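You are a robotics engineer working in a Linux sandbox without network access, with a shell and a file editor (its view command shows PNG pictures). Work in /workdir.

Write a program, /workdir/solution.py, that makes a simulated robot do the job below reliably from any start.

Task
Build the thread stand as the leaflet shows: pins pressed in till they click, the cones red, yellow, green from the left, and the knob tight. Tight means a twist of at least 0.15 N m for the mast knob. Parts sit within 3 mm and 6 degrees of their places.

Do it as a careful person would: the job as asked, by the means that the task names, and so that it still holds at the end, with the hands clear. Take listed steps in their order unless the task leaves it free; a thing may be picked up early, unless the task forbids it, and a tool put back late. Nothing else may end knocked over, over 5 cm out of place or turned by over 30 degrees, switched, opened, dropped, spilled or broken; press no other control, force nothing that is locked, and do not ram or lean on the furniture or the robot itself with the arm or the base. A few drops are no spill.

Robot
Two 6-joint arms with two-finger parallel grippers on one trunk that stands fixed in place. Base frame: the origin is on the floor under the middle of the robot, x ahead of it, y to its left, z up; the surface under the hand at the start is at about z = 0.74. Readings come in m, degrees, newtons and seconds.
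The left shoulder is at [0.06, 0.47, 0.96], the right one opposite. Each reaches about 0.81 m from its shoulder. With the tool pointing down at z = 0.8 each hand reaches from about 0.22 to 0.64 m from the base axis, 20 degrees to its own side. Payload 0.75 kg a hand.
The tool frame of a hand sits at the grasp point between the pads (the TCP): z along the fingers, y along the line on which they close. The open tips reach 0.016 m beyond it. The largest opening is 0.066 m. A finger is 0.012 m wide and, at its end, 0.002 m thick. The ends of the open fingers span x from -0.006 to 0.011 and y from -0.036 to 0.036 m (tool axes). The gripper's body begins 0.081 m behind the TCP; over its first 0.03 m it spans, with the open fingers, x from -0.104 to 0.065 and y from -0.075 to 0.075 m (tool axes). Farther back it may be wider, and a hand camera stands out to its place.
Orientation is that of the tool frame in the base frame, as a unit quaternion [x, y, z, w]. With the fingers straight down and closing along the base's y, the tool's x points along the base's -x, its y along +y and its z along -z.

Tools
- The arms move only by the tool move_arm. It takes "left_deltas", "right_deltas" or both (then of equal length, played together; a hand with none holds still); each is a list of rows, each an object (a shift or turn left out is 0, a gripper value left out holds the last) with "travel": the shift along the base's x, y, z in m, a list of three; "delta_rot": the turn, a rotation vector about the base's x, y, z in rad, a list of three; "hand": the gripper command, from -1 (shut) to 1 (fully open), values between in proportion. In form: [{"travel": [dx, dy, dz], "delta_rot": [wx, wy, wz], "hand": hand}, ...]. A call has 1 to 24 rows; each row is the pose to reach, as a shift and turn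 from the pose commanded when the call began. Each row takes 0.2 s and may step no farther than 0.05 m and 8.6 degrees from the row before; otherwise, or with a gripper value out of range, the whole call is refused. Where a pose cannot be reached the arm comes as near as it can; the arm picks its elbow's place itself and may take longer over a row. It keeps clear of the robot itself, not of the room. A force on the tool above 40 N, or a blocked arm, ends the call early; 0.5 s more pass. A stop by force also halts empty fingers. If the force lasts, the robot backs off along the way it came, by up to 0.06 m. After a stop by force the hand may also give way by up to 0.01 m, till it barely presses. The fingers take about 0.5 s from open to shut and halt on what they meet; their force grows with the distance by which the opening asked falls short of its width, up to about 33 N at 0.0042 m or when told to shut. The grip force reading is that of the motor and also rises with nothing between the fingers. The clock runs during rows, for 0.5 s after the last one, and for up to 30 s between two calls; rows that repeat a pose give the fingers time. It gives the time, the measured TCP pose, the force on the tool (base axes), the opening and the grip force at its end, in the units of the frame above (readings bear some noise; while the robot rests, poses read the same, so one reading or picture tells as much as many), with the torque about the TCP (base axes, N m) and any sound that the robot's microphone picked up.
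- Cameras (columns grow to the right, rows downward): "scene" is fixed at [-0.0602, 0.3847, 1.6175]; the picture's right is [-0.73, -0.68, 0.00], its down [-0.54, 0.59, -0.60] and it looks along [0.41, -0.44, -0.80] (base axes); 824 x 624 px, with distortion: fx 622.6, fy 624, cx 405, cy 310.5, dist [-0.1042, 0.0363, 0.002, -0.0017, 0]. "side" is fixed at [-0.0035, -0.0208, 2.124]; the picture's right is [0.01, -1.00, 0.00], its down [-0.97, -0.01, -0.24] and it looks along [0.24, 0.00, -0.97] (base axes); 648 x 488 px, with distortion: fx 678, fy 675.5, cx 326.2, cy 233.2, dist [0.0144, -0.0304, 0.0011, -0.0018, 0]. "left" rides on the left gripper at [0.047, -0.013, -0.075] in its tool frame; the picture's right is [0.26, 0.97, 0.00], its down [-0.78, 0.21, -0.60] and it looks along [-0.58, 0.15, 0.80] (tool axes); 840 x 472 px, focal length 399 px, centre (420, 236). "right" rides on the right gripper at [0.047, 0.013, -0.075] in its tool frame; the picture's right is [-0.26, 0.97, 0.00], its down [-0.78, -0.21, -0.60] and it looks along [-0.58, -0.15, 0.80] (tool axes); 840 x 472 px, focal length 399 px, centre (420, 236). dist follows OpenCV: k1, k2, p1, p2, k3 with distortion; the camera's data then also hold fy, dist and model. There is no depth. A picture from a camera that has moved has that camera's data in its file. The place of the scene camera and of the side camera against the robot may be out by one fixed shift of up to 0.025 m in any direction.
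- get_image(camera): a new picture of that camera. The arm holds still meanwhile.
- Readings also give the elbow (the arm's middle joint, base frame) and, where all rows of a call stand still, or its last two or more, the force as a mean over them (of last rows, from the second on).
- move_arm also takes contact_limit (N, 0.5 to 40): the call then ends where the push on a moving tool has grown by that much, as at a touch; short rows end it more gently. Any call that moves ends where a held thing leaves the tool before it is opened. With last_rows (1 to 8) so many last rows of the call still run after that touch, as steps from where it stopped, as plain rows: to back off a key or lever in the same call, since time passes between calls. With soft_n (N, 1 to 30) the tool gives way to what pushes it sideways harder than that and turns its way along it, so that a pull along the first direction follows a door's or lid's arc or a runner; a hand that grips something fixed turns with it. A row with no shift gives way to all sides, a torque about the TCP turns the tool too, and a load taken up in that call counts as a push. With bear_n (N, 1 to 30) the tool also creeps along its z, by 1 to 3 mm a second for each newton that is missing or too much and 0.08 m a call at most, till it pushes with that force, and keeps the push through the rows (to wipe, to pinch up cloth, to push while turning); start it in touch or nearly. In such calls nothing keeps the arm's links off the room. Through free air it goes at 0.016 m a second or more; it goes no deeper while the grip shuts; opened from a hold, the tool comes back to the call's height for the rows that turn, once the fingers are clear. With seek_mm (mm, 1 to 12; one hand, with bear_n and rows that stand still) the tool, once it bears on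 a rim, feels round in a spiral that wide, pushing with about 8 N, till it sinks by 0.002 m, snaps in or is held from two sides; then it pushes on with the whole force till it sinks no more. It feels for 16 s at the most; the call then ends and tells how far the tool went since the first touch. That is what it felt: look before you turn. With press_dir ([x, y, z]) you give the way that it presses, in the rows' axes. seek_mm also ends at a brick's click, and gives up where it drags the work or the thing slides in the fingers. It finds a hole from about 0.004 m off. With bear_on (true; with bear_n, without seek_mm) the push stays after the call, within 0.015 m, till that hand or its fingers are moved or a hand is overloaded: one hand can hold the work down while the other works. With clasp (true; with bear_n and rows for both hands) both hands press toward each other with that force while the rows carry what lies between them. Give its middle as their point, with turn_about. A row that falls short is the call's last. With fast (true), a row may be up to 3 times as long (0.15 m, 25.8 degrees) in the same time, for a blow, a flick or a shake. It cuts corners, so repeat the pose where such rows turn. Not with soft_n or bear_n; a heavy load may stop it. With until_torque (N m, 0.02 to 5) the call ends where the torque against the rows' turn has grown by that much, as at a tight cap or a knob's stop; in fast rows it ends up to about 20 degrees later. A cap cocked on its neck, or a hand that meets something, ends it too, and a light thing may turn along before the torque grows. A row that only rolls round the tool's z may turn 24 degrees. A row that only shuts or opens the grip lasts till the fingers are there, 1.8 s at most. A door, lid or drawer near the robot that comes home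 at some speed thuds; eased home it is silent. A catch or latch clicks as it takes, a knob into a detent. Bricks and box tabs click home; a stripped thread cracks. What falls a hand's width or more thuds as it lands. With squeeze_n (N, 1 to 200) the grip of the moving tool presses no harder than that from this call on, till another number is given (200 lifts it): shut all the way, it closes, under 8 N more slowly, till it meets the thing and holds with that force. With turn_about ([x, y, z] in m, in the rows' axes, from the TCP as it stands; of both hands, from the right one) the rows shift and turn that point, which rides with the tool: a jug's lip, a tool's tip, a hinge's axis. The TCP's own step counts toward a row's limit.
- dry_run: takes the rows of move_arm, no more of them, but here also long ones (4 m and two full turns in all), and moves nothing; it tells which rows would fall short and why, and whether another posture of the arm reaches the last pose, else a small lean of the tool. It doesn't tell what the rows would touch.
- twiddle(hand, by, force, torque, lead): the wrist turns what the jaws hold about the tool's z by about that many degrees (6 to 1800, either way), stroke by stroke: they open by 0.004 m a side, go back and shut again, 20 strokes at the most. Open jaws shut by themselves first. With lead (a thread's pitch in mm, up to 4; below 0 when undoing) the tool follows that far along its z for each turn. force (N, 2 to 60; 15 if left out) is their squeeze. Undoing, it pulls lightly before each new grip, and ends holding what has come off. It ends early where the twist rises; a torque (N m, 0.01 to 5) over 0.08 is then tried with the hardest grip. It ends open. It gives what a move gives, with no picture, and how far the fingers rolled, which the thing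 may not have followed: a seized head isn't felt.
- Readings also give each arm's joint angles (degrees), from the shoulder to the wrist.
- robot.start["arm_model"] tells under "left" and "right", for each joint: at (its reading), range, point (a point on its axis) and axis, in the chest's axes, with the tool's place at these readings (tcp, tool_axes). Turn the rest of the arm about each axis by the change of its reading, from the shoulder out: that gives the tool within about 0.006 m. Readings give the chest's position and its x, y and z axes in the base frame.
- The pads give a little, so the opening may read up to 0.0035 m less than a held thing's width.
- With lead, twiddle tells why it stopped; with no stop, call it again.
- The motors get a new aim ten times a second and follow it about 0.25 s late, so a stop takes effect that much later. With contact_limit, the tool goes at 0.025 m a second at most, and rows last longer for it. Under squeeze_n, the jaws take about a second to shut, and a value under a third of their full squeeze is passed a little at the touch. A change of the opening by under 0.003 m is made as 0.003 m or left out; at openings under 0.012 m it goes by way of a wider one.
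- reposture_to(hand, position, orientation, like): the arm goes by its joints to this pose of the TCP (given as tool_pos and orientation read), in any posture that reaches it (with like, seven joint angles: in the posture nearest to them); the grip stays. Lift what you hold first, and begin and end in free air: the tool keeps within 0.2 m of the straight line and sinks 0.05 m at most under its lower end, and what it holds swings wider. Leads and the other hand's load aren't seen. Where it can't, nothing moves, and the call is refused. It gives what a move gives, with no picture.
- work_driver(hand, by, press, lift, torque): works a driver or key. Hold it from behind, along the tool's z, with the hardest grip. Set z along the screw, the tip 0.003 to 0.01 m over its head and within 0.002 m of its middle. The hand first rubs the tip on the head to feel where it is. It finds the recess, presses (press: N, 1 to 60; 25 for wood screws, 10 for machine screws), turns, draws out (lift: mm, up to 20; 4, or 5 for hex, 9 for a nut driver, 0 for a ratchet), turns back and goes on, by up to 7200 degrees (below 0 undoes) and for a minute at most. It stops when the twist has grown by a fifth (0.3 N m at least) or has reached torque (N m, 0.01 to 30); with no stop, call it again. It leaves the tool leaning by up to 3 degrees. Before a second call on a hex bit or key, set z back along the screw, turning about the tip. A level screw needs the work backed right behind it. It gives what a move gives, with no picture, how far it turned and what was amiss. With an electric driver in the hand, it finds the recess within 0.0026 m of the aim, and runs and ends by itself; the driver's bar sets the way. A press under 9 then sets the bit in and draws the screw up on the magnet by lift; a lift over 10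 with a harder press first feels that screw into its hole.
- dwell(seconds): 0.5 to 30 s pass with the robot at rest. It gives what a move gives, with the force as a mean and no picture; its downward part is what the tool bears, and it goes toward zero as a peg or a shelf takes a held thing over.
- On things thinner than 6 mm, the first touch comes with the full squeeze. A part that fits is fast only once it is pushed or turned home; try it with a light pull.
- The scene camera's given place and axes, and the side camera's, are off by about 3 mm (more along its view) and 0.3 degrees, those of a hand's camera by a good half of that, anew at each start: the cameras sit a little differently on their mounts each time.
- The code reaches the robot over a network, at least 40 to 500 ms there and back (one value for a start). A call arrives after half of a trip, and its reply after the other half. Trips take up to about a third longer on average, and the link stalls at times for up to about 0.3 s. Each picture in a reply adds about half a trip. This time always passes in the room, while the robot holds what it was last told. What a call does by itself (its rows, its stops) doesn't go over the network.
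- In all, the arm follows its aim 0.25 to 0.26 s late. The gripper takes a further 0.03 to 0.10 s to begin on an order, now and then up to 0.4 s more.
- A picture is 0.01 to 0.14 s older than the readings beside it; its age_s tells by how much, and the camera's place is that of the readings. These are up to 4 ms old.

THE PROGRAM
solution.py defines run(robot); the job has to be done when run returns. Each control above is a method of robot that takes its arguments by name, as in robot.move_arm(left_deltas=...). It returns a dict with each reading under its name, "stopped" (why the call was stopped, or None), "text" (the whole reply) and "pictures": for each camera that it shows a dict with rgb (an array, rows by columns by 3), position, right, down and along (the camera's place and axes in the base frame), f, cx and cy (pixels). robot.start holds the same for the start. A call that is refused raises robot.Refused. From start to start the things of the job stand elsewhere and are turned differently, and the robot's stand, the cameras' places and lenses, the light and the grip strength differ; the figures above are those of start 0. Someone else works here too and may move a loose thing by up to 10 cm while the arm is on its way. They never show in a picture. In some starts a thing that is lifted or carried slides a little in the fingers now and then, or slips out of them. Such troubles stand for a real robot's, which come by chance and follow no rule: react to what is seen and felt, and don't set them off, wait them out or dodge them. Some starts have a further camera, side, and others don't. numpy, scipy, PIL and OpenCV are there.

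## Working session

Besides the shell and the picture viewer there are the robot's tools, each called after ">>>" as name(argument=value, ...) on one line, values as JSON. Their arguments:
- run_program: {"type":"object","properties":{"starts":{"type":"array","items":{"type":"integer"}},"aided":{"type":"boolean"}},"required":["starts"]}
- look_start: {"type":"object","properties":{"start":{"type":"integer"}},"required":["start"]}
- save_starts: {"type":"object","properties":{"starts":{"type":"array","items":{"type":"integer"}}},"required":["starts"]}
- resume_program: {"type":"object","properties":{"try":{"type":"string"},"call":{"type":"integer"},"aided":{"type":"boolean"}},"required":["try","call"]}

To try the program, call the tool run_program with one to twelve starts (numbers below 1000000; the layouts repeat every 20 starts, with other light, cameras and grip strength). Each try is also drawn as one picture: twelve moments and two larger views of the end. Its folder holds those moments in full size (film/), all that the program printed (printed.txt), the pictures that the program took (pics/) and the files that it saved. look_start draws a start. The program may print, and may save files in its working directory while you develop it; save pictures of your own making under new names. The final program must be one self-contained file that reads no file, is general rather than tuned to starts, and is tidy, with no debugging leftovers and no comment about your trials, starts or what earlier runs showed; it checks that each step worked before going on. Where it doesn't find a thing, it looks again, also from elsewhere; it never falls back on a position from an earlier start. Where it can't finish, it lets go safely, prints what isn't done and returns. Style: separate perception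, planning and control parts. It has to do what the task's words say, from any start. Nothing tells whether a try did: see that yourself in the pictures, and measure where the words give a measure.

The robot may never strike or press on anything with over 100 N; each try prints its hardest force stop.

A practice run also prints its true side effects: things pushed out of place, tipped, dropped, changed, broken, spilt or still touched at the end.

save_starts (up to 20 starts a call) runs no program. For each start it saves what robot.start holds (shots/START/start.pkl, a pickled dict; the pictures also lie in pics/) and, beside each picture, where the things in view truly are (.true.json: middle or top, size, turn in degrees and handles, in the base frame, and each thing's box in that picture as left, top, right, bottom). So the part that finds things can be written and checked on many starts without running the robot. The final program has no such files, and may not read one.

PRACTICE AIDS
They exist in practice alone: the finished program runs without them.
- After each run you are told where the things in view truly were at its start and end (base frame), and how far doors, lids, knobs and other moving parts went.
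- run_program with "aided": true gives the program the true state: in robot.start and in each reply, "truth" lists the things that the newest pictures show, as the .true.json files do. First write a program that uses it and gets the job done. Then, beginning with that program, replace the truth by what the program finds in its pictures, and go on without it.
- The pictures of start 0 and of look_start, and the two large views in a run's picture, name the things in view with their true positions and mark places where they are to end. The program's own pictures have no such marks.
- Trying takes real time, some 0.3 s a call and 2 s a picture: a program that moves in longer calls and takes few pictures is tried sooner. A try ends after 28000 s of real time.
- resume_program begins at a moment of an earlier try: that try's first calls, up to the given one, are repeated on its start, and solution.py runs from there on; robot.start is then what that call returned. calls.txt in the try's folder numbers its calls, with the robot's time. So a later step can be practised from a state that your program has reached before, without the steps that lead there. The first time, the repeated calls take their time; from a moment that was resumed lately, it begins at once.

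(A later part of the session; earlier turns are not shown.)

```bash
cd /workdir; cat src/50_control.py src/70_job.py
```

```text
# ==================================================================================================
# Control
# ==================================================================================================

CLICKS = ("snap", "click")


class Link:
    """Makes the calls to the robot, and keeps its latest readings and the sounds that it heard."""

    def __init__(self, robot):
        self.robot, self.reading, self.sounds = robot, robot.start, []

    def ask(self, tool, **arguments):
        try:
            reply = getattr(self.robot, tool)(**arguments)
        except self.robot.Refused as refusal:
            raise Setback(f"the robot refused a call: {refusal}") from refusal
        if reply.get("heard"):
            self.sounds.append(reply["heard"])
        return reply

    def call(self, tool, **arguments):
        self.reading = self.ask(tool, **arguments)
        return self.reading

    def picture(self, camera):
        return self.ask("get_image", camera=camera)["pictures"][camera]

    def heard(self, *words):
        return any(word in sound for sound in self.sounds for word in words)


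class Hand:
    """Moves one arm. Its joints trail their commands by a play that depends on the way they last
    turned, so the commands lead by as much, and what is left is taken out by the readings."""

    PLAY = np.radians([0.14, 0.35, 0.22, 0.21, 0.17, 0.18])
    PLAY_BY_LOAD = np.radians([0, 0.07, 0.03, 0, 0, 0])   # these three for each N m
    SAG_BY_LOAD = np.radians([0, 0.16, 0.1, 0, 0, 0])
    GIVE = np.radians([1.2, 0.22, 0.25, 5.5, 1.5, 5.5])
    GRID = np.stack(np.meshgrid(*[np.linspace(-1, 1, 13)] * 3), -1).reshape(-1, 3)

    def __init__(self, link, arm):
        self.link, self.arm, self.name, self.chain = link, arm, arm.name, arm.chain
        self.aim = self.command(self.q, 0)                # the standing command to the joints
        self.load, self.hold = None, None                 # the part in the fingers, and its pose in the tool frame
        self.grasp = None

    @property
    def q(self):
        """The joint angles, refined by the tool's place, which is read more finely."""
        q = np.radians(self.link.reading[f"{self.name}_joint angles"])[JOINTS]
        slope = self.chain.slope(q)[:3]
        miss = self.link.reading[f"{self.name}_tool_pos"] - self.chain.forward(q)[:3, 3]
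        return q + slope.T @ np.linalg.solve(slope @ slope.T + 0.03 * np.eye(3), miss)

    @property
    def tool(self):
        return self.arm.tool(self.q)

    @property
    def opening(self):
        return self.link.reading[f"{self.name}_width"]

    @property
    def force(self):
        """How hard the tool seems to bear down, in newtons; friction in the joints adds to it."""
        reading = self.link.reading
        return reading.get(f"{self.name}_mean force", reading[f"{self.name}_wrist_force"])[2]

    def grips(self, grasp):
        return -5 * MM < self.opening - grasp.width < 5 * MM

    def points(self):
        """Points all over the gripper and its load, in the tool frame."""
        solids = placed(self.load.kind.solids, self.hold) if self.load else []
        return np.vstack([gripper_points(self.opening)] + [surface_points(solid, 12 * MM) for solid in solids])

    def miss(self, goal, point):
        """The shift that a point of the tool still has to make to lie as it does at a tool pose."""
        return carry(goal, point) - carry(self.tool, point)

    def height(self, goal, point):
        return -self.miss(goal, point)[2]

    def slope(self, point):
        return np.kron(np.eye(2), self.arm.calibration.frame(self.name)[:3, :3]) @ self.chain.slope(self.q, point)

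    def play(self, q):
        return self.PLAY + self.PLAY_BY_LOAD * np.abs(self.chain.weight_torques(q))

    def command(self, q, way):
        """The command that holds a posture after the joints have turned forward (1) or back (-1)."""
        return q + self.play(q) * way - self.SAG_BY_LOAD * self.chain.weight_torques(q)

    def send(self, poses, **options):
        """Plays the rows from one commanded pose through some more, and waits on the last."""
        steps = poses[:1]
        for start, end in zip(poses, poses[1:]):
            twist = gap(end, start)
            pieces = int(1 + max(norm(twist[:3]) / 0.048, norm(twist[3:]) / (8.4 * DEG)))
            steps += [nudged(start, twist * (i + 1) / pieces) for i in range(pieces)]
        steps.append(steps[-1])
        for first in range(1, len(steps), 24):
            twists = [gap(t, steps[first - 1]) for t in steps[first:first + 24]]
            rows = [{"travel": twist[:3].tolist(), "delta_rot": twist[3:].tolist()} for twist in twists]
            stopped = self.link.call("move_arm", **{f"{self.name}_deltas": rows}, **options)["stopped"]
            if stopped:
                self.aim = self.command(self.q, 0)
                raise Stopped(f"the {self.name} arm {stopped}")

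    def aim_at(self, commands, **options):
        self.send([self.chain.forward(command) for command in [self.aim, *commands]], **options)
        self.aim = commands[-1]

    def set_fingers(self, opening, squeeze=200):
        row = {"hand": float(np.clip(2 * opening / FULL_OPENING - 1, -1, 1))}
        self.link.call("move_arm", **{f"{self.name}_deltas": [row, row]}, squeeze_n=squeeze)

    # ---- through free air ----

    def timed(self, path, step):
        """Resamples a joint path into rows of about `step`, with a gentle start and end."""
        tools = [self.chain.forward(q) for q in path]
        twists = np.array([gap(b, a) for a, b in zip(tools, tools[1:])])
        lengths = np.maximum(np.linalg.norm(twists[:, :3], axis=1), 0.28 * np.linalg.norm(twists[:, 3:], axis=1))
        run = np.r_[0, np.cumsum(lengths + 1e-9)]
        count = int(np.ceil(run[-1] / step + (2 if run[-1] > step else 0)))
        pace = np.cumsum([min(i + 1, count - i, 3) for i in range(count)])
        return np.array([np.interp(run[-1] * pace / pace[-1], run, angles) for angles in np.transpose(path)]).T

    def move(self, path, step=30 * MM, **options):
        """Runs through a joint path from the present posture."""
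        if path is None:
            raise Setback(f"the {self.name} arm has no way to its goal")
        last, way, commands = self.q, np.zeros(6), []
        for q in self.timed([last, *path], step):
            way, last = np.where(np.abs(q - last) > 0.01 * DEG, np.sign(q - last), way), q
            commands.append(self.command(q, way))
        self.aim_at(commands, **options)
        self.aim = self.aim + np.abs(way) * (self.q - last)

    def glide(self, goal, step=12 * MM, **options):
        """Moves the tool along a straight line."""
        self.move(straight_path(self.arm, self.tool, goal), step, **options)

    # ---- by small steps ----

    def shift(self, shift):
        """Shifts the command without turning it."""
        self.aim = self.aim + np.linalg.solve(self.slope(TIP), np.r_[shift, 0, 0, 0])
        self.send([pose(), pose(shift @ self.arm.calibration.frame(self.name)[:3, :3])])

    def steer(self, goal, point, push=None):
        """One small step of a point of the tool toward its goal.

        The robot follows turns only coarsely, so the command is just shifted, by as much as takes
        up the play of the joints concerned. With `push` the tool may be in touch, and the step is
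        planned for bearing down with so many newtons.
        """
        q, slope, want = self.q, self.slope(point), self.miss(goal, point)
        follow, give, play = np.linalg.inv(slope)[:, :3], self.GIVE * slope[2], self.play(q)
        lead, shift = self.aim - self.command(q, 0) + give * (push or 0), want
        for span in np.array([9, 2.4, 0.6]) * MM:
            shifts = shift + span * self.GRID
            leads = lead + shifts @ follow.T
            turns = leads - np.clip(leads, -play, play)
            errors = np.c_[(turns @ slope[:3].T - want) * [1, 1, 0.4], 0.04 * turns, 0.06 * (shifts - want)]
            best = np.argmin((errors ** 2).sum(1))
            shift = shifts[best]
        self.shift(shift)
        turned = self.q - q
        short = turns[best] - turned
        if push is not None:
            short -= give * (slope[2] @ short) / (slope[2] @ give)
        self.aim = self.aim - 0.6 * short
        if push is None:
            self.aim = np.where(np.abs(turned) > 0.15 * DEG, self.command(self.q, np.sign(turned)), self.aim)

    def approach(self, goal, point, way=Z, tolerance=0.7 * MM):
        """Brings a point of the tool to its goal with a run-up from the side `way`."""
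        across = unit(np.cross(Z, carry(goal, point) - self.arm.shoulder))
        for tries in range(4):
            self.glide(shifted(goal, 19 * MM * way + 3 * MM * across), 8 * MM)
            self.glide(shifted(goal, 9 * MM * way + 1 * MM * across), 5 * MM)
            for distance, aside in ((5, 0.4), (2.3, 0), (0, 0)):
                self.steer(shifted(goal, (distance * way + aside * across) * MM), point)
            if norm(np.cross(self.miss(goal, point), way)) < tolerance * (1 + tries / 3):
                return

    # ---- in touch ----

    def softness(self, point):
        """How far the command has to sink for each newton of push."""
        slope = self.slope(point)[2]
        return slope @ (self.GIVE * slope)

    def push(self, point, more):
        """Bears down harder, by leading each joint as far as it will give."""
        self.aim_at([self.aim - self.GIVE * self.slope(point)[2] * more])

    def lower(self, goal, point, floor, force=7, step=2 * MM, axis=Z):
        """Lowers a point of the tool along an axis through its goal, to the height `floor` over
        that or till it bears on something with about `force`. Returns the height that it came to."""
        height, push, softness, free = self.height(goal, point), 0, self.softness(point), min(self.force, 3)
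        for _ in range(60):
            borne, aside = self.force - free, norm(self.miss(shifted(goal, height * axis), point))
            if height < floor or (push > 0 and borne > force) or push > 1.6 * force:
                break
            if push == 0 or (push < 2 and borne < 2.5 and aside > 0.7 * MM):
                asked = min(step, height - floor + MM)
                self.steer(shifted(goal, (height - asked) * axis), point, 0)
            elif push < 3 and borne < 6:
                asked = 2.2 * MM
                self.shift(-asked * axis)
            else:
                asked = force / 4 * softness
                self.push(point, force / 4)
            sunk = height - self.height(goal, point)
            dbg("      lower %.1f" % push, -self.miss(goal, point) / MM, self.force, tload(self))  # DEBUG
            height, push = height - sunk, 0 if sunk > asked / 2 else push + (asked - sunk) / softness
        return height

    def press(self, goal, point, force):
        """Presses harder by steps, keeping a point of the tool over its goal, till something
        clicks or the force reads that high."""
        for _ in range(36):
            if self.force > force or self.link.heard(*CLICKS):
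                break
            slope, aside = self.slope(point)[:3], self.miss(goal, point) * [1, 1, 0]
            more = np.interp(norm(aside), [MM, 3 * MM], [2.5, 0.5])
            self.shift(0.8 * aside - more * slope @ (self.GIVE * slope[2]))
            dbg("      press", -self.miss(goal, point) / MM, self.force, self.link.sounds, tpin(self.link.reading))  # DEBUG

    def ease(self):
        """Takes the push off the tool."""
        self.aim_at([self.command(self.q, 0)])


# ==================================================================================================
# The workplace: where things are, kept up to date by looking
# ==================================================================================================

class Part:
    def __init__(self, kind, colour):
        self.kind, self.colour = kind, colour
        self.name = f"{colour} {kind.name}" if kind is CONE else kind.name
        self.pose = None                  # until it has been found
        self.lift = LIFT                  # by which it has to be raised to come free

    @property
    def place(self):
        return self.pose[:3, 3]

    @property
    def solids(self):
        return [] if self.pose is None else placed(self.kind.solids, self.pose)


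class Workplace:
    """Both hands, and what has been learnt about the arms and the things on the board."""

    REST = np.radians([15, -25, 105, 0, 95, 15])
    UNSURVEYED = [box([-0.3, -0.5, 0], [0.3, 0.5, 0.12])]

    def __init__(self, robot):
        self.link = Link(robot)
        chains = {name: Chain(robot.start, name) for name in SIDES}
        mounts = {name: find_mount(View(robot.start["pictures"][name]), side, robot.start[f"{name}_width"])
                  for name, side in SIDES.items()}
        self.calibration = Calibration(chains, mounts, pose([0.4, 0, BOARD_HEIGHT]))
        self.hands = [Hand(self.link, Arm(name, self.calibration)) for name in SIDES]
        self.parts = ([Part(CONE, colour) for colour in ("red", "yellow", "green")]
                      + [Part(GUIDE, "orange"), Part(MAST, "grey")] + [Part(HOLDER, "white") for _ in HOLES]
                      + [Part(KNOB, "dark")] + [Part(PIN, "grey") for _ in HOLES])
        self.fitted = []

    def loose(self, kind, colour=None):
        return [part for part in self.parts
                if part.kind is kind and colour in (None, part.colour) and part not in self.fitted]

    def other(self, hand):
        return next(other for other in self.hands if other is not hand)

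    def fixtures(self):
        return FIXTURES + placed(SURROUNDINGS, self.calibration.frame("left"))

    def things(self, without=None):
        """The solids of all that is on the board or in a hand."""
        for hand in self.hands:
            if hand.load:
                hand.load.pose = hand.tool @ hand.hold
        return self.fixtures() + [s for part in self.parts if part is not without for s in part.solids]

    def obstacles(self, hand):
        other = self.other(hand)
        unsure = self.UNSURVEYED if any(part.pose is None for part in self.parts) else []
        return self.things(hand.load) + unsure + gripper_solids(other.tool, other.opening)

    def travel(self, hand, q):
        hand.move(clear_path(hand.arm, hand.q, q, hand.points(), self.obstacles(hand)), (28 if hand.load else 42) * MM)

    def rest(self, hand):
        if np.abs(hand.q - self.REST).max() > 8 * DEG:
            self.travel(hand, self.REST)

    # ---- pictures ----

    def snap(self, hand):
        """A picture from a hand, with the camera's expected pose and that pose's covariance."""
        view, other = View(self.link.picture(hand.name)), self.other(hand)
        view.pose, covariance = self.calibration.camera(hand.name, hand.q, view)
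        hide_fingers(view, view.pose @ inverse(hand.arm.mount), hand.opening)
        hide_fingers(view, other.tool, other.opening, 3)
        view.arm_screens = [box(*corners, other.tool) for corners in GRIPPER_BOXES]
        return view, covariance

    def look(self, hand):
        """A picture from a hand; it refines the calibration if it shows enough of the landmarks."""
        view, covariance = self.snap(hand)
        view.screens = view.arm_screens + [s._replace(half=s.half + 2 * MM) for s in self.things()[len(FIXTURES):]]
        fit = find_camera(view, covariance)
        view.is_placed = fit.found > max(0.7 * fit.expected, 30)
        if view.is_placed:
            self.calibration.add(hand.name, hand.q, view, fit)
            view.pose = self.calibration.camera(hand.name, hand.q, view)[0]
        return view

    def screened(self, views, part):
        """Some views, set up so that all but one part hides what lies behind it."""
        for view in views:
            view.screens = view.arm_screens + [s._replace(half=s.half - 0.5 * MM * is_low(s)) for s in self.things(part)]
        return views

    def vantages(self, hand, point, distance, **options):
        return vantages(hand.arm, point, distance, hand.points(), self.obstacles(hand), **options)

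    # ---- the first look round ----

    def find_stand(self):
        """Looks over the bench from high up till the base plate shows, and tells which hand saw it."""
        for y in (0.05, -0.1, 0.2):
            for hand in self.hands:
                self.rest(self.other(hand))
                choice = self.vantages(hand, np.array([0, y * SIDES[hand.name], 0]), 0.33, tilts=(0, 15))
                self.travel(hand, min(choice, key=lambda v: hand.arm.strain(v.q) + norm(v.q[3:6:2]) / 4).q)
                stand = find_plate(self.snap(hand)[0])
                if stand is not None:
                    self.calibration.first_stand = self.calibration.first_stand @ stand
                    return hand
        raise Setback("the base plate is nowhere to be seen")

    def calibrate(self, hand):
        """Looks at the plate from the postures that teach most about the arm's errors."""
        self.rest(self.other(hand))
        choice = [v for distance in (0.24, 0.31) for v in self.vantages(hand, PLATE_TOP * Z, distance)]
        good = 0

        def merit(v):
            doubt = np.linalg.slogdet(self.calibration.camera(hand.name, v.q)[1])[1] if good else -2 * norm(v.q[3:6:2])
            return doubt - 2 * hand.arm.strain(v.q) - norm(v.q - hand.q) / 2

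        for _ in range(14):
            best = max(choice, key=merit)
            choice = [v for v in choice if v is not best]
            self.travel(hand, best.q)
            good += self.look(hand).is_placed
            if good == 5:
                return
        raise Setback(f"the {hand.name} camera cannot make out the base plate")

    def sweep(self, hand, aims, swing):
        """Pictures of some places on the board, taken by turns from a little left and right."""
        self.rest(self.other(hand))
        views = []
        for i, aim in enumerate(aims):
            bearing = hand.arm.outward(aim) + swing * (-1) ** i
            choice = self.vantages(hand, aim, 0.29, tilts=(-15, 0, 15, 30))
            if choice:
                best = min(choice, key=lambda v: hand.arm.strain(v.q) + abs(wrapped(heading(v.tool @ pose(rotation=DOWN)) - bearing))
                           + 2 * lean(v.tool @ pose(rotation=DOWN)))
                self.travel(hand, best.q)
                views.append(self.look(hand))
        return views

    def identify(self, views, part):
        """The fit and stance of a part among the things in some views that are not accounted for."""
        others = [s for other in self.parts if other is not part for s in other.solids]
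        best = None
        for stance in stances(part.kind, part.colour):
            for place in spot(views, part.kind, stance, 6):
                fit = fit_resting(self.screened(views, part), part.kind, place @ stance.pose)
                free = clearance(carry(fit.pose, surface_points(part.kind.solids[0], 10 * MM)), others) > -2 * MM
                if free and match(fit) > (match(best[0]) if best else 0.5):
                    best = fit, stance
                    if match(fit) > 0.7:
                        return best
        return best

    def recognise(self, views):
        """Finds in some views the parts whose places are not known."""
        for part in sorted(self.parts, key=lambda part: part.pose is None):
            found = self.identify(views, part) if part.pose is None else None
            if found:
                part.pose, part.lift = found[0].pose, LIFT
            for view in views:
                for solid in part.solids:
                    view.mask(view.taken, surface_points(solid, 50 * MM), 2)

    def survey(self):
        """Looks over the board, from other sides again if need be, till all parts have been found."""
        for swing in np.radians([20, -45, 70]):
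            views = []
            for hand in self.hands:
                side = SIDES[hand.name]
                views += self.sweep(hand, [np.array([x, side * y, 0.02]) for x, y in
                                           ((-0.07, 0.19), (0.08, 0.2), (0.08, 0.33), (-0.07, 0.32))], side * swing)
            self.recognise(views)
            missing = [part.name for part in self.parts if part.pose is None]
            if not missing:
                return
        raise Setback(f"not found: {', '.join(missing)}")

    def begin(self):
        first = self.find_stand()
        self.calibrate(first)
        self.calibrate(self.other(first))
        self.survey()
```

```bash
cd /workdir; cat src/80_steps.py src/90_run.py
```

```text
# ==================================================================================================
# Handling parts
# ==================================================================================================

SQUEEZE = {"cone": 20}                    # newtons, for what does not bear the full grip
TIGHT = 0.24                              # N m; well over what is asked, since the torque is read coarsely
PITCH, MOST_TURNS = 1 * MM, 14            # of the knob's thread


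def doubt_about(point, part, shift, angle, frame=np.eye(4)):
    """The covariance of a part's pose if it may have shifted, and turned about a point, along a frame's axes."""
    to_part = lever(part.place - point) @ np.kron(np.eye(2), frame[:3, :3])
    return to_part @ spread(shift, angle) @ to_part.T


def sight(work, views, part, doubt):
    """Looks for a part near where it is thought to be; notes its pose and tells whether it is there."""
    fit = fit_near(work.screened(views, part), part.kind, part.pose, doubt)
    dbg("   sight", part.name, round(match(fit), 2), fit.expected, gap(fit.pose, part.pose) / TWIST_UNITS, [int(v.is_placed) for v in views], show(views, part.kind, fit.pose))  # DEBUG
    if match(fit) > 0.45:
        part.pose = fit.pose
    return match(fit) > 0.45


def confirm(work, views, part, doubt):
    """Measures a part that no hand holds, and gives it up for lost if it is not there."""
    if not sight(work, views, part, doubt):
        part.pose = None
        raise Setback(f"the {part.name} is not where it should be")


def pick(work, transfer):
    """Takes a close look at a part, grips it and lifts it."""
    hand, part, grasp = transfer.hand, transfer.part, transfer.grasp
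    in_part = inverse(part.pose) @ transfer.pick
    work.rest(work.other(hand))
    hand.set_fingers(FULL_OPENING)
    work.travel(hand, hand.arm.joints(backed(transfer.pick), 3 * DEG))
    confirm(work, [work.look(hand)], part, spread([2, 2, 0.4], [0.3, 0.3, 2]))
    tool = part.pose @ in_part
    hand.set_fingers(grasp.opening)
    hand.glide(backed(tool, 50 * MM))
    hand.approach(tool, PINCH, -tool[:3, 2], 1.5 * MM)
    hand.set_fingers(0, SQUEEZE.get(part.kind.name, 200))
    dbg("   width", hand.opening, "hold err", gap(inverse(hand.tool) @ part.pose, inverse(in_part)) / TWIST_UNITS)  # DEBUG
    if not hand.grips(grasp):
        part.pose = None
        raise Setback(f"the fingers closed to {hand.opening / MM:.0f} mm on the {part.name}")
    hold = inverse(hand.tool) @ part.pose
    hand.load, hand.grasp, hand.hold = part, grasp, shifted(hold, (inverse(in_part) - hold)[1, 3] * Y)
    hand.glide(shifted(hand.tool, part.lift * Z), 7 * MM)


def watch(work, hand, targets, tools, count=2):
    """Pictures by the other hand, from different sides, of some points beside a hand's working poses."""
    watcher = work.other(hand)
    watcher.set_fingers(FULL_OPENING)
    swollen = [s._replace(half=s.half + 12 * MM) for tool in tools for s in gripper_solids(tool, FULL_OPENING)]
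    body = gripper_solids(tools[0], hand.opening)
    screens = [s._replace(half=s.half - 2 * MM) for s in work.things(hand.load) + body[:1] + body[2:]]
    screens = [s for s in screens if distances(targets, [s]).min() > 0]
    middle, across, sights, views = np.mean(targets, axis=0), tools[0][:3, 1], [], []

    def merit(v):
        way = unit(middle - v.eye)
        flat = unit(way[:2])
        fresh = 1 - abs(flat @ sights[0]) ** 2 if sights else abs(flat @ unit(across[:2]))
        return (3 * np.mean(~blocked(v.eye, targets, screens)) + 1.5 * fresh - 1.2 * abs(way[2] + 0.3)
                - 5 * norm(middle - v.eye) - watcher.arm.strain(v.q))

    choice = [v for distance in (0.17, 0.21, 0.26, 0.33) for v in vantages(
        watcher.arm, middle, distance, watcher.points(), work.things() + swollen, (0, 15, 30, 45))]
    for _ in range(count):
        for best in sorted(choice, key=merit, reverse=True)[:8]:
            path = clear_path(watcher.arm, watcher.q, best.q, watcher.points(), work.obstacles(watcher))
            if path is not None:
                watcher.move(path, 42 * MM)
                views.append(work.look(watcher))
                sights.append(unit((middle - best.eye)[:2]))
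                break
    if not views:
        raise Setback(f"the {watcher.name} hand finds no place to watch from")
    return views


def bring(work, hand, seat, tool):
    """Carries a part to over its seat, and measures how it lies in the fingers and where the seat is."""
    part, moves = hand.load, seat.moves(tool)
    work.travel(hand, hand.arm.joints(moves[0], 3 * DEG))
    targets = seat.place + np.outer(seat.depth + np.array([1, 6, 14, 22, 30]) * MM, seat.axis)
    views = watch(work, hand, targets, [*moves, tool]) + [work.look(hand)]
    doubt = doubt_about(carry(hand.tool, PINCH), part, [3, 0.6, 3], [1.2, 5, 1.2], hand.tool)
    if not (sight(work, views, part, doubt) or sight(work, views, part, 9 * doubt)):
        raise Setback(f"the {part.name} does not show in the fingers")
    hand.hold = inverse(hand.tool) @ part.pose
    if seat.base:
        sight(work, views, seat.base, spread(0.6, 0.7))


def search_offsets(count):
    """Level offsets around a place, the nearest first."""
    return [0.6 * MM * np.sqrt(i) * turn(Z * 2.4 * i) @ X for i in range(count)]


def enter(hand, seat, lead, force, slack=0.7 * MM):
    """Lowers a held part by `lead` past the first touch, trying beside the spot if it meets a rim.

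    Returns the tool pose for the seated part.
    """
    point, target = hand.hold[:3, 3], seat.tool(hand)
    for offset in search_offsets(8):
        goal = shifted(target, offset)
        hand.approach(shifted(goal, (seat.depth + 3 * MM) * seat.axis), point, tolerance=slack)
        dbg("    peck", offset / MM, -hand.miss(goal, point) / MM, hand.force)  # DEBUG
        if hand.lower(goal, point, seat.depth - lead, force, axis=seat.axis) < seat.depth - lead:
            return goal
        hand.ease()
    raise Setback(f"the {hand.load.name} does not go on")


def let_go(hand, seat):
    """Opens the fingers and backs them off the part."""
    part = hand.load
    hand.ease()
    part.pose, part.lift, hand.load = hand.tool @ hand.hold, max(seat.depth + HOVER, LIFT), None
    hand.set_fingers(hand.grasp.opening)
    hand.glide(backed(hand.tool))
    hand.set_fingers(FULL_OPENING)


def inspect(work, part, guess, doubt):
    """Measures a part that has just been let go, with both hands' cameras."""
    part.pose = guess
    confirm(work, [work.look(hand) for hand in work.hands], part, doubt)


def check_seated(part, seat):
    error = gap(part.pose, seat.nearest(part.pose))
    dbg("   seated", error / TWIST_UNITS)  # DEBUG
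    if norm(error[:3]) > 3.5 * MM or norm(error[3:]) > 5.5 * DEG:
        raise Setback(f"the {part.name} is {norm(error[:3]) / MM:.1f} mm and "
                      f"{norm(error[3:]) / DEG:.0f} degrees from its place")


def set_down(work, hand, seat, tool):
    """Sets a held part down on a flat place, and measures how it has come to rest."""
    part = hand.load
    work.travel(hand, hand.arm.joints(shifted(tool, LIFT * Z), 3 * DEG))
    hand.glide(shifted(tool, 10 * MM * Z), 8 * MM)
    hand.lower(tool, hand.hold[:3, 3], -10 * MM, 4, 3 * MM)
    let_go(hand, seat)
    part.pose = shifted(part.pose, (seat.place - part.place) * Z)
    confirm(work, [work.look(hand)], part, spread([2, 2, 0.6], 2))


# ---- the ways of fitting ---------------------------------------------------------------------------

def press_home(work, pin, seat):
    """Presses on the top of a pin with shut fingertips, and measures how it stands then."""
    top = carry(pin.pose, PIN_LENGTH * Z)
    options = []
    for hand in work.hands:
        for tilt in np.radians([-3, 3, 8, 15, 22, 30]):
            point = TIP + 4 * MM * X * np.clip((tilt + 3 * DEG) / (8 * DEG), 0, 1)
            tool = tool_at(top, attitude(hand.arm.outward(top), tilt), point)
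            posture = best_posture(hand.arm, [tool], lambda t: [shifted(t, LIFT * Z)], 0, work.things(pin))
            if posture.tool is not None:
                options.append((posture.cost + ((tilt + 3 * DEG) / (20 * DEG)) ** 2, hand, tool, point))
    if not options:
        raise Setback("no hand reaches the top of the pin")
    _, hand, tool, point = min(options, key=lambda option: option[0])
    dbg("   press_home", hand.name, hand.arm.joints(tool) / DEG)  # DEBUG
    work.rest(work.other(hand))
    hand.set_fingers(0)
    work.travel(hand, hand.arm.joints(shifted(tool, LIFT * Z), 3 * DEG))
    hand.approach(shifted(tool, 3.5 * MM * Z), point)
    if abs(hand.lower(tool, point, -3 * MM, 4)) < 3 * MM:
        hand.press(shifted(hand.tool, (seat.place - top) * [1, 1, 0]), point, 35)
    hand.ease()
    hand.glide(shifted(hand.tool, LIFT * Z), 8 * MM)
    hand.set_fingers(FULL_OPENING)
    views = [work.look(hand)] + watch(work, hand, carry(pin.pose, np.outer([20, 40, 60, 80], Z) * MM), [hand.tool], 1)
    confirm(work, views, pin, doubt_about(pin.place, pin, [0.5, 0.5, 3], 2.5))


def fit_pin(work, hand, seat):
    """Wedges a pin in its hole, and then presses it home."""
    pin = hand.load
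    work.link.sounds.clear()
    goal = enter(hand, seat, 3.6 * MM, 13)
    hand.lower(goal, hand.hold[:3, 3], 5.3 * MM, 12)
    let_go(hand, seat)
    wedged = 0 if work.link.heard(*CLICKS) else 4.5 * MM
    inspect(work, pin, shifted(seat.nearest(pin.pose), wedged * Z), spread([0.5, 0.5, 1.5], 2.5))
    for _ in range(4):
        if work.link.heard(*CLICKS):
            return
        press_home(work, pin, seat)
    if not work.link.heard(*CLICKS):
        raise Setback("the pin does not click")


def slide_on(work, hand, seat):
    """Lowers a part onto a pin, or into the socket, till it rests."""
    part, point = hand.load, hand.hold[:3, 3]
    goal = enter(hand, seat, 9 * MM, 5, {"cone": 4 * MM, "holder": 1.2 * MM}.get(part.kind.name, 0.7 * MM))
    height = hand.lower(goal, point, -6 * MM, 5, 6 * MM, seat.axis)
    if part.kind is CONE:                 # it has play on its holder, and bearing down shifts it
        hand.approach(shifted(goal, (height + MM) * seat.axis), point)
    let_go(hand, seat)
    inspect(work, part, seat.nearest(part.pose), spread([1, 1, 3], 2))
    check_seated(part, seat)


def fit_guide(work, hand, seat):
    """Threads the guide over the stud, and then works it onto the square stub."""
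    guide, point, stub = hand.load, hand.hold[:3, 3], MAST_STUB - MAST_SHOULDER
    target = enter(hand, seat, 7 * MM, 4)
    for offset in search_offsets(12):
        goal = shifted(target, offset)
        if offset.any():
            hand.glide(shifted(goal, (stub + 8 * MM) * Z), 5 * MM)
        if hand.lower(goal, point, -3 * MM, 4, axis=seat.axis) < stub / 2:
            break
    let_go(hand, seat)
    inspect(work, guide, guide.pose, spread([1, 1, 2], 2))
    check_seated(guide, seat)


def screw_on(work, hand, seat):
    """Sets the knob on the stud and turns it, stroke by stroke, till it is tight."""
    knob, opening, grip = hand.load, hand.grasp.opening, carry(hand.hold, KNOB_HEIGHT / 2 * Z)
    tool = enter(hand, seat, 4 * MM, 4)
    height = hand.lower(tool, hand.hold[:3, 3], 0, 4, axis=seat.axis)
    others = [s for part in work.fitted if part.kind is CONE for s in part.solids] + work.fixtures()
    start, end = swing_range(hand.arm, tool, seat, opening, others)
    dbg("   arc", start / DEG, end / DEG, height / MM)  # DEBUG

    def swing(angle, step, **options):
        goal = shifted(seat.turned(tool, angle), max(height, 0) * seat.axis)
        hand.move(straight_path(hand.arm, hand.tool, goal, grip), step, **options)
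        return goal

    def stroke(step):
        """Turns the knob clockwise, and tells whether the torque has risen."""
        try:
            swing(end, step, until_torque=TIGHT)
        except Stopped as stop:
            if "torque" not in str(stop):
                raise
            return True
        return False

    def regrip():
        hand.set_fingers(opening)
        goal = swing(start, 40 * MM)
        for _ in range(3):
            if norm(hand.miss(goal, grip)) > 2.5 * MM:
                hand.steer(goal, grip)
        hand.set_fingers(0)
        if not hand.grips(hand.grasp):
            raise Setback("the fingers have lost the knob")

    knob.pose, hand.load, stops = seat.pose, None, 0
    for _ in range(int(MOST_TURNS * 2 * np.pi / (start - end))):
        stops = stops + 1 if stroke(12 * MM if stops else 35 * MM) else 0
        dbg("    stroke", stops, round(height / MM, 1), work.link.reading[hand.name + "_wrist_torque"], -hand.miss(tool, grip) / MM, tload(hand, KNOB), tload(hand, GUIDE))  # DEBUG
        if stops == 2:
            break
        height -= PITCH * (start - end) / (2 * np.pi)
        regrip()
    else:
        raise Setback("the knob does not get tight")
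    if work.link.heard("crack"):
        raise Setback("the knob's thread has cracked")
    guide = work.fitted[-1]
    if sight(work, [work.look(h) for h in work.hands], guide, spread(2, 2)):
        back = np.clip(-heading(guide.pose), 0, 4 * DEG)          # tightening turns the mast in its socket
        hand.move(straight_path(hand.arm, hand.tool, seat.turned(hand.tool, back), grip))
    hand.set_fingers(opening)
    hand.glide(backed(hand.tool))
    hand.set_fingers(FULL_OPENING)
    views = [work.look(h) for h in work.hands]
    sight(work, views, seat.base, spread(1, 1))
    knob.pose = seat.pose
    sight(work, views, knob, spread(1.5, 2))
    dbg("   seated", gap(knob.pose, seat.nearest(knob.pose)) / TWIST_UNITS)  # DEBUG


# ==================================================================================================
# The job
# ==================================================================================================

ATTEMPTS = 8
EASY = 1.2                                # the cost of a transfer that needs no second thought


def leaflet(fitted):
    """The leaflet's steps in their order: the kind of part, its colour, its seat and how it is fitted."""
    for hole in HOLES:
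        yield PIN, None, Seat(None, pose(hole - PEG_LENGTH * Z), PEG_LENGTH, 0), fit_pin
    over_pins = [Seat(pin, pose(PEG_LENGTH * Z), PIN_LENGTH - PEG_LENGTH, 0) for pin in fitted[:3]]
    for seat in over_pins:
        yield HOLDER, None, seat, slide_on
    for seat, colour in zip(over_pins, ("red", "yellow", "green")):
        yield CONE, colour, seat, slide_on
    yield MAST, None, Seat(None, pose(SOCKET * [1, 1, 0] + PLATE_TOP * Z), SOCKET[2] - PLATE_TOP, np.pi / 2), slide_on
    mast, stud = next(part for part in fitted if part.kind is MAST), MAST_LENGTH - MAST_SHOULDER
    square = turn(-Z * (heading(mast.pose) - 0.3 * wrapped(heading(mast.pose), np.pi / 2)))
    yield GUIDE, None, Seat(mast, pose(MAST_SHOULDER * Z, square), stud, 2 * np.pi), fit_guide
    yield KNOB, None, Seat(mast, pose((MAST_SHOULDER + GUIDE_HEIGHT) * Z), stud - GUIDE_HEIGHT, 0, 30 * DEG), screw_on


def choose(planner, work, parts, seat, limit=np.inf):
    """The best that a planner finds for bringing one of some parts to a seat, or None."""
    best = None
    for part in parts:
        solids = work.things(part)
        source = Site.of_part(part.kind, part.pose, part.lift, solids)
        best = planner(work.hands, part, source, Site.at_seat(seat, solids), best.cost if best else limit) or best
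    return best


def fetch(work, parts, seat):
    """Picks up the best placed of some parts, by way of a stop on the board if that is surer."""
    transfer = choose(plan_transfer, work, parts, seat)
    if (transfer is None or transfer.cost > EASY) and parts[0].kind not in (PIN, MAST):
        relay = choose(plan_relay, work, parts, seat, transfer.cost - EASY / 2 if transfer else np.inf)
        if relay:
            dbg("  relay", transfer and transfer.cost, relay.hand.name, relay.cost, relay.seat.place / MM, heading(relay.seat.pose) / DEG)  # DEBUG
            pick(work, relay)
            set_down(work, relay.hand, relay.seat, relay.place)
            transfer = choose(plan_transfer, work, [relay.part], seat)
    if transfer is None:
        raise Setback(f"no hand can bring the {parts[0].name} to its place")
    dbg("  fetch", transfer.part.name, transfer.hand.name, round(transfer.cost, 2), round(transfer.grasp.cost, 2), transfer.hand.arm.joints(transfer.place) / DEG)  # DEBUG
    pick(work, transfer)
    return transfer


def withdraw(work, hand):
    """Draws a hand back from whatever it is close to, with its load if it still has that."""
    if hand.load:
        hand.set_fingers(0, SQUEEZE.get(hand.load.kind.name, 200))
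        if not hand.grips(hand.grasp):
            hand.load.pose, hand.load = None, None
    if not hand.load:
        hand.set_fingers(np.clip(hand.opening + 14 * MM, 26 * MM, FULL_OPENING))
    if clearance(carry(hand.tool, hand.points()), work.obstacles(hand)) < 12 * MM:
        raised = [shifted(hand.tool, part * LIFT * Z) for part in (1, 0.5)]
        goals = raised if hand.load else [backed(hand.tool, 50 * MM), backed(hand.tool, 25 * MM)] + raised
        path = next((path for path in (straight_path(hand.arm, hand.tool, goal) for goal in goals) if path is not None), None)
        if path is not None:
            hand.move(path, 10 * MM)


def regroup(work):
    """After a setback, draws the hands back and looks for whatever has got lost."""
    for hand in work.hands:
        withdraw(work, hand)
    if any(part.pose is None for part in work.parts):
        for hand in work.hands:
            if not hand.load:
                hand.set_fingers(FULL_OPENING)
        work.survey()


def fit(work, parts, seat, method):
    """Fits one of some parts, trying again after setbacks, and returns it."""
    transfer = None
    for attempt in range(ATTEMPTS):
        try:
            if attempt:
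                regroup(work)
            if transfer is None or transfer.hand.load is None:
                transfer = fetch(work, parts, seat)
            bring(work, transfer.hand, seat, transfer.place)
            method(work, transfer.hand, seat)
            return transfer.part
        except Setback as setback:
            print(f"Setback: {setback}")
            dbg("  SETBACK", setback)  # DEBUG
    raise Setback(f"the {parts[0].name} could not be fitted")


def build(work):
    for kind, colour, seat, method in islice(leaflet(work.fitted), len(work.fitted), None):
        dbg("STEP", len(work.fitted), kind.name, getattr(work.link.robot, "n", ""), work.link.reading["time_s"])  # DEBUG
        checkpoint(work)  # DEBUG
        work.fitted.append(fit(work, work.loose(kind, colour), seat, method))


def run(robot):
    work = Workplace(robot)
    try:
        work.begin()
        build(work)
        print("The thread stand is built.")
    except Setback as setback:
        missing = [part.name for part in work.parts if part not in work.fitted]
        print(f"Not finished, as {setback}. Not fitted: {', '.join(missing)}.")
    for hand in work.hands:
        work.rest(hand)
```

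```bash
cd /workdir; for f in lib sol ed rec reach reach2 trace hist final moved knob exp; do echo "#### $f"; cat dev/$f.py; done; cat dev/resume.txt; ls; ls runs | tail; ls runs/035* | head -30
```

```text
#### lib
import glob,pickle,sys
for _f in sorted(glob.glob('/workdir/src/*.py')): exec(compile(open(_f).read(),_f,'exec'))
np.set_printoptions(precision=2,suppress=True,linewidth=200)
def draw(view,items,scale=1,mask=True):
    """items: (edges or points, pose, colour)"""
    im=np.uint8(view.rgb[:,:,::-1]).copy()
    if mask:
        cs,_=cv2.findContours(view.hidden,cv2.RETR_LIST,cv2.CHAIN_APPROX_NONE);cv2.drawContours(im,cs,-1,(0,255,255),1)
    if scale!=1: im=cv2.resize(im,None,fx=scale,fy=scale,interpolation=cv2.INTER_CUBIC)
    for e,t,c in items:
        if len(e)==0: continue
        for u in view.project(carry(t,np.asarray(e)[:,:3])):
            if np.abs(u).max()<5000: cv2.circle(im,tuple(np.int32(np.rint((u+.5)*scale-.5))),1,c,-1)
    return im
def tile(ims,cols,out='/tmp/m.png'):
    H=max(i.shape[0] for i in ims);W=max(i.shape[1] for i in ims)
    ims=[cv2.copyMakeBorder(i,0,H-i.shape[0],0,W-i.shape[1],0) for i in ims]
    while len(ims)%cols: ims.append(np.zeros_like(ims[0]))
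    cv2.imwrite(out,np.vstack([np.hstack(ims[i:i+cols]) for i in range(0,len(ims),cols)]))
def up(im): return cv2.rotate(im,cv2.ROTATE_180)
def cviews(run):
    V,T=pickle.load(open('/workdir/'+run+'/cv.pkl','rb'));out=[]
    for n,d in V:
        v=View.__new__(View);v.__dict__=d;v.rgb=np.float32(v.rgb);v.channels={"colour":v.rgb};v.screens=[];v.name=n;out.append(v)
    D={(t['name'],tuple(t['centre'])):t for tt in T if tt for t in tt}
    b=np.array([k[1] for k in D if k[0]=='stand base'][0]);b[2]=.749
    return out,[(k[0],np.array(k[1])-b,t) for k,t in D.items()]
def rect(v,origin,ex,ey,xr,yr,s=6,grid=10):
    """plane picture; xr,yr in mm; ey points up"""
    xs=np.arange(xr[0],xr[1],1/s);ys=np.arange(yr[1],yr[0],-1/s);a,b=np.meshgrid(xs,ys)
    P=origin+(a[...,None]*ex+b[...,None]*ey)*MM;u=np.float32(v.project(P))
    im=np.uint8(np.clip(cv2.remap(v.rgb,u[...,0],u[...,1],cv2.INTER_CUBIC),0,255))[:,:,::-1].copy()
    if grid:
        for x in range(int(np.ceil(xr[0]/grid))*grid,xr[1],grid):
            for y in range(int(np.ceil(yr[0]/grid))*grid,yr[1],grid):
                cv2.circle(im,(int((x-xr[0])*s),int((yr[1]-y)*s)),2 if x and y else 3,(255,0,0) if x and y else (255,0,255),-1)
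    return im
_shown=[0]
def show(views,kind,t):
    """saves crops of the views with the fitted outline"""
    ims=[]
    for v in views:
        e=part_shape(kind)(carry(inverse(t),v.eye))[0].edges
        if not len(e): continue
        u=v.project(carry(t,e[:,:3]));s=v.sees(carry(t,e[:,:3]))
        im=draw(v,[(e[s],t,(0,0,255)),(e[~s],t,(255,128,0))],2,False)
        lo=np.clip(2*u.min(0)-70,0,2*v.size-80).astype(int);hi=np.clip(2*u.max(0)+70,lo+80,2*v.size).astype(int)
        c=up(im[lo[1]:hi[1],lo[0]:hi[0]]);k=min(400/c.shape[0],500/c.shape[1]);ims.append(cv2.resize(c,None,fx=k,fy=k,interpolation=cv2.INTER_AREA))
    if ims and 'runs' in os.getcwd(): _shown[0]+=1;tile(ims,len(ims),'s%03d.jpg'%_shown[0]);return 's%03d'%_shown[0]
import os
def dbg(*a):
    if 'runs' in os.getcwd():
        with open('dbg.txt','a') as f: print(*a,file=f)
    else: print(*a)
TRUE_NAMES={'pin':'spool pin','holder':'cone holder','cone':'serger cone','mast':'square mast','thread guide':'thread guide','knob':'mast knob'}
def tload(h,kind=None):
    kind=kind or (h.load and h.load.kind)
    r=h.link.reading;T=[t for t in r.get('truth',[]) if kind and t['name']==TRUE_NAMES[kind.name]]
    if not T: return ''
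    t=min(T,key=lambda t:norm(np.array(t['centre'])-r[h.name+'_tool_pos']));return (t['centre'],t.get('tilt'),t.get('yaw'))
def checkpoint(w):
    import sol
    if 'runs' in os.getcwd() and hasattr(w.link.robot,'n'): sol.Pk(open(f'ck{w.link.robot.n}.pkl','wb')).dump(w)
#### sol
exec(open('/workdir/dev/lib.py').read())
import rec,os,time
KINDS={k.name:k for k in(PIN,HOLDER,CONE,MAST,GUIDE,KNOB)}
class Pk(pickle.Pickler):
    def persistent_id(s,o): return o.name if isinstance(o,Kind) else 'robot' if isinstance(o,(rec.Recorder,rec.Replayer)) else None
def save(obj,robot):
    if isinstance(robot,rec.Recorder): Pk(open(f'ck{robot.n}.pkl','wb')).dump(obj);print('[ck %d]'%robot.n)
def restore(path,robot):
    u=pickle.Unpickler(open(path,'rb'));u.persistent_load=lambda k:robot if k=='robot' else KINDS[k];return u.load()
def resume(robot):
    """dev/resume.txt: run and call"""
    a=open('/workdir/dev/resume.txt').read().split()
    if robot.start['time_s']==0 if 'time_s' in robot.start else False: return rec.Recorder(robot),None
    r=rec.Recorder(robot,int(a[1]));return r,restore(f'/workdir/runs/{a[0]}/ck{a[1]}.pkl',r)
U6=np.r_[[MM]*3,[DEG]*3]
def truth(r,name,near=None):
    T=[t for t in r.get('truth',[]) if t['name']==name];return T
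def tpin(r,name="spool pin",f=lambda t:abs(t["centre"][1])<.18 and t["centre"][0]>.33): return [(t["centre"],t.get("tilt")) for t in r.get("truth",[]) if t["name"]==name and f(t)][-1:]
#### ed
def sub(path,a,b,n=1):
    path='/workdir/src/'+path if not path.startswith('/') else path
    s=open(path).read();assert s.count(a)>=1,(path,a);open(path,'w').write(s.replace(a,b) if n==0 else s.replace(a,b,n))
def between(path,a,b,new):
    """replaces from the start of a up to (not including) b"""
    path='/workdir/src/'+path
    s=open(path).read();i=s.index(a);j=s.index(b,i+len(a)) if b else len(s);open(path,'w').write(s[:i]+new+s[j:])
#### rec
"""Development only: records calls, replays them offline, keeps checkpoints."""
import pickle,os,glob,json,time
import numpy as np,cv2
class Refused(Exception): pass
def slim(r):
    r=dict(r)
    if r.get('pictures'): r['pictures']={c:{**p,'rgb':cv2.imencode('.png',p['rgb'],[cv2.IMWRITE_PNG_COMPRESSION,1])[1]} for c,p in r['pictures'].items()}
    return r
def fat(r):
    r=dict(r)
    if r.get('pictures'): r['pictures']={c:{**p,'rgb':cv2.imdecode(p['rgb'],1)} for c,p in r['pictures'].items()}
    return r
class Recorder:
    def __init__(s,robot,first=0):
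        s.r=robot;s.start=robot.start;s.Refused=robot.Refused;s.n=first;s.f=open('log.pkl','wb');pickle.dump((first,slim(s.start)),s.f)
    def __getattr__(s,name):
        def call(**a):
            r=getattr(s.r,name)(**a);s.n+=1;pickle.dump((s.n,name,a,slim(r)),s.f);s.f.flush();s.last=r;return r
        return call
def load(run):
    f=open(run+'/log.pkl','rb');first,start=pickle.load(f);L=[]
    while True:
        try: L.append(pickle.load(f))
        except EOFError: return first,fat(start),L
class End(BaseException): pass
class Replayer:
    Refused=Refused
    def __init__(s,run,at=None):
        first,s.start,s.L=load(run);s.n=first if at is None else at;s.L={c[0]:c for c in s.L}
    def __getattr__(s,name):
        def call(**a):
            s.n+=1
            if s.n not in s.L: raise End('log ends')
            _,nm,b,r=s.L[s.n]
            if nm!=name or a.keys()!=b.keys(): raise End(f'diverged at {s.n}: {name} {list(a)} vs {nm} {list(b)}')
            s.last=fat(r);return s.last
        return call
#### reach
import sys;sys.path.insert(0,'/workdir/dev')
from sol import *
def ck(run,step):
    n=[l.split() for l in open(f'runs/{run}/dbg.txt') if l.startswith(f'STEP {step} ')][0][-2];return restore(f'runs/{run}/ck{n}.pkl',None),n
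if __name__=='__main__':
  for s in (1,2,10,11):
    w,n=ck(f'034_start{s}',10);kind,_,seat,_=list(islice(leaflet(w.fitted),10,11))[0];part=w.loose(GUIDE)[0];S=w.things(part);print('start',s,n)
    for h in w.hands:
      sg=SIDES[h.name]
      for nm,pt,b in (('bar16',(0,16*sg,4.5),-sg*90),('bar50',(0,50*sg,4.5),-sg*90),('bar70',(0,70*sg,4.5),-sg*90),('stem',(-24,0,4.5),0),('stem85',(-24,85*sg,4.5),0)):
        o=[]
        for tilt in (0,15,30,38,46,55,65):
            g=tool_at(np.array(pt)*MM,attitude(b*DEG,tilt*DEG),PINCH)
            p=best_posture(h.arm,[seat.pose@g],seat.moves,.038,S);k=best_posture(h.arm,[part.pose@g],lambda t:[shifted(t,LIFT*Z),backed(t)],.038,S)
            o.append(('%.1f'%p.cost if p else ' - ')+'/'+('%.1f'%k.cost if k else ' - '))
        print('  ',h.name[0],nm.ljust(7),'  '.join(o))
def views_of(run,w,lo=0,hi=10**9):
    """placed views of a logged run, by the calibration of w"""
    first,start,L=rec.load('runs/'+run);out=[];last=start
    for n,name,a,r in L:
        if name=='get_image':
            if lo<=n<=hi:
                v=View(rec.fat(r)['pictures'][a['camera']]);w.link.reading=last;h=[h for h in w.hands if h.name==a['camera']][0]
                v.pose=w.calibration.camera(h.name,h.q,v)[0];hide_fingers(v,v.pose@inverse(h.arm.mount),h.opening);v.n=n;v.name=h.name;out.append(v)
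        else: last=r
    return out
#### reach2
import sys;sys.path.insert(0,'/workdir/dev')
from reach import *
def gs(t):
    g=t.grasp.tool;return '%s cost %.2f pinch %s lean %.0f q %s | %s'%(t.hand.name,t.cost,carry(g,PINCH)/MM,180-lean(g)/DEG,t.hand.arm.joints(t.pick)/DEG,t.hand.arm.joints(t.place)/DEG)
for s in (1,2,10,11):
  w,n=ck(f'034_start{s}',10)
  for step in (10,11):
    kind,_,seat,_=list(islice(leaflet(w.fitted),step,step+1))[0];part=w.loose(kind)[0];t0=time.time()
    d=choose(plan_transfer,w,[part],seat);print('start',s,kind.name,'direct',d and gs(d),round(time.time()-t0,1))
    r=choose(plan_relay,w,[part],seat,d.cost-.6 if d else np.inf);print('  relay',r and (r.seat.place/MM,heading(r.seat.pose)/DEG,gs(r)),round(time.time()-t0,1))
    if r:
        part.pose=r.seat.pose;d=choose(plan_transfer,w,[part],seat);print('  onward',gs(d))
    part.pose=seat.pose;w.fitted.append(part)
    if kind is KNOB: print('  arc',np.array(swing_range(d.hand.arm,d.place,seat,d.grasp.opening,w.fixtures()+[s for p in w.fitted if p.kind is CONE for s in p.solids]))/DEG)
#### trace
"""RUN lo hi NAME: calls with the truth of the thing nearest to a hand"""
import sys;sys.path.insert(0,'/workdir/dev')
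import rec,numpy as np
run,lo,hi,name,hand=sys.argv[1],int(sys.argv[2]),int(sys.argv[3]),sys.argv[4],sys.argv[5]
first,start,L=rec.load('runs/'+run);last=start
for n,nm,a,r in L:
    if 'left_tool_pos' in r: last=r
    if lo<=n<=hi:
        T=[t for t in r.get('truth',[]) if name in t['name']];p=np.array(last[hand+'_tool_pos'])
        t=min(T,key=lambda t:np.linalg.norm(t['centre']-p)) if T else {}
        rows=a.get('left_deltas') or a.get('right_deltas') or []
        print(n,nm[:4],('L' if 'left_deltas' in a else 'R' if 'right_deltas' in a else a.get('camera','')[:1]),len(rows),'%.1f'%last['time_s'],p,last[hand+'_width'],last[hand+'_joint angles'] if len(sys.argv)>6 else last[hand+'_wrist_force'],t.get('centre'),t.get('tilt'),t.get('yaw'),r.get('heard') or '',(r.get('stopped') or '')[:70])
#### hist
"""RUN NAME x y: changes of the thing nearest to a place"""
import sys;sys.path.insert(0,'/workdir/dev')
import rec,numpy as np
run,name,p=sys.argv[1],sys.argv[2],np.array([float(sys.argv[3]),float(sys.argv[4])]);lo,hi=(int(sys.argv[5]),int(sys.argv[6])) if len(sys.argv)>5 else (0,9999)
first,start,L=rec.load('runs/'+run);old=None
for n,nm,a,r in L:
    T=[t for t in r.get('truth',[]) if name in t['name'] and np.linalg.norm(t['centre'][:2]-p)<.03]
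    k=T and (T[0]['centre'],T[0].get('tilt'))
    if lo<=n<=hi and (k and k!=old or r.get('heard')): print(n,k,r.get('heard') or '',r.get('left_wrist_force'),r.get('right_wrist_force'))
    old=k or old
#### final
"""true final offsets of fitted parts from an aided log"""
import sys;sys.path.insert(0,'/workdir/dev')
import rec,numpy as np
np.set_printoptions(precision=1,suppress=True)
NOM={'spool pin':[(-20,y,48.8) for y in(85,0,-85)],'cone holder':[(-20,y,30.6) for y in(85,0,-85)],'serger cone':[(-20,y,68.1) for y in(85,0,-85)],'square mast':[(43,0,118.6)],'thread guide':[(14.5,0,204.4)],'mast knob':[(43,0,216.7)]}
for run in sys.argv[1:]:
    first,start,L=rec.load(run);last={};b=None
    for n,name,a,r in [(0,'start',{},start)]+L:
        for t in r.get('truth',[]):
            if t['name']=='stand base': b=np.r_[t['centre'][:2],.749]
        for t in r.get('truth',[]):
            for i,p in enumerate(NOM.get(t['name'],[]) if b is not None else []):
                d=(np.array(t['centre'])-b)*1000-p
                if np.linalg.norm(d)<12: last[t['name'],i]=(d,t.get('tilt'),t.get('yaw'))
    print(run)
    for nm in NOM: print('  ',nm.ljust(13),'  '.join('%s t%s'%(v[0],v[1])+(' y%s'%v[2] if len(NOM[nm])==1 else '') for k,v in sorted(last.items()) if k[0]==nm))
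#### moved
"""things whose true place changed while no hand was near"""
import sys;sys.path.insert(0,'/workdir/dev')
import rec,numpy as np
for run in sys.argv[1:]:
    first,start,L=rec.load(run);seen={};last=start
    for n,name,a,r in [(0,'start',{},start)]+L:
        if 'left_tool_pos' in r: last=r
        for t in r.get('truth',[]):
            c=np.array(t['centre']);S=seen.setdefault(t['name'],[])
            near=min(np.linalg.norm(c-last[h+'_tool_pos']) for h in('left','right'))
            if all(np.linalg.norm(c-s)>.006 for s in S):
                if near>.12 and n>0 and (len(S)>={'spool pin':3,'cone holder':3,'serger cone':3}.get(t['name'],1)): print(run,n,t['name'],c,t.get('tilt'),'hand %.2f'%near)
                S.append(c)
#### knob
import sys;sys.path.insert(0,'/workdir/dev')
from reach import *
ims=[]
for run in ('035_start3','035_start13'):
    w,n=ck(run,11);first,start,L=rec.load('runs/'+run)
    T={c[0]:[t for t in c[3].get('truth',[]) if t['name']=='mast knob'] for c in L}
    b=np.r_[[t for t in start['truth'] if t['name']=='stand base'][0]['centre'][:2],.749]
    V=[v for v in views_of(run,w,int(n)) if T[v.n] and T[v.n][0]['centre'][2]>.96]
    for v in V:
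        c=np.array(T[v.n][0]['centre'])-b-.008*Z;d=unit(c-v.eye)
        if abs(d[2])<.45 and len(ims)<4:
            print(v.n,v.name,d,norm(c-v.eye),T[v.n][0]);ims.append(rect(v,c,np.cross(unit(d*[1,1,0]),Z),Z,(-22,22),(-16,24),10,5))
    v=V[-2] if V[-2].eye[2]>V[-1].eye[2] else V[-1];c=np.array(T[v.n][0]['centre'])-b+.008*Z;ims.append(rect(v,c,X,Y,(-20,20),(-20,20),10,5));print(unit(c-v.eye))
tile(ims,3)
#### exp
import sys;sys.path.insert(0,'/workdir/dev')
import sol
from sol import *
def run(robot):
    robot,w=resume(robot)
    if w is None: return sol.run(robot)
    w.link.reading={**w.link.reading,**robot.start};build(w)
    for hand in w.hands: w.rest(hand)
032_start0 963
dev
pics
runs
shots
solution.py
src
start0
034_start1
034_start10
034_start11
034_start2
035_start13
035_start14
035_start3
035_start4
035_start5
035_start6
runs/035_start13:
calls.txt
ck123.pkl
ck190.pkl
ck277.pkl
ck340.pkl
ck414.pkl
ck46.pkl
ck468.pkl
ck530.pkl
ck628.pkl
ck721.pkl
ck777.pkl
ck827.pkl
dbg.txt
film
film.png
log.pkl
pics
printed.txt
s001.jpg
s002.jpg
s003.jpg
s004.jpg
s005.jpg
s006.jpg
s007.jpg
s008.jpg
s009.jpg
s010.jpg
```

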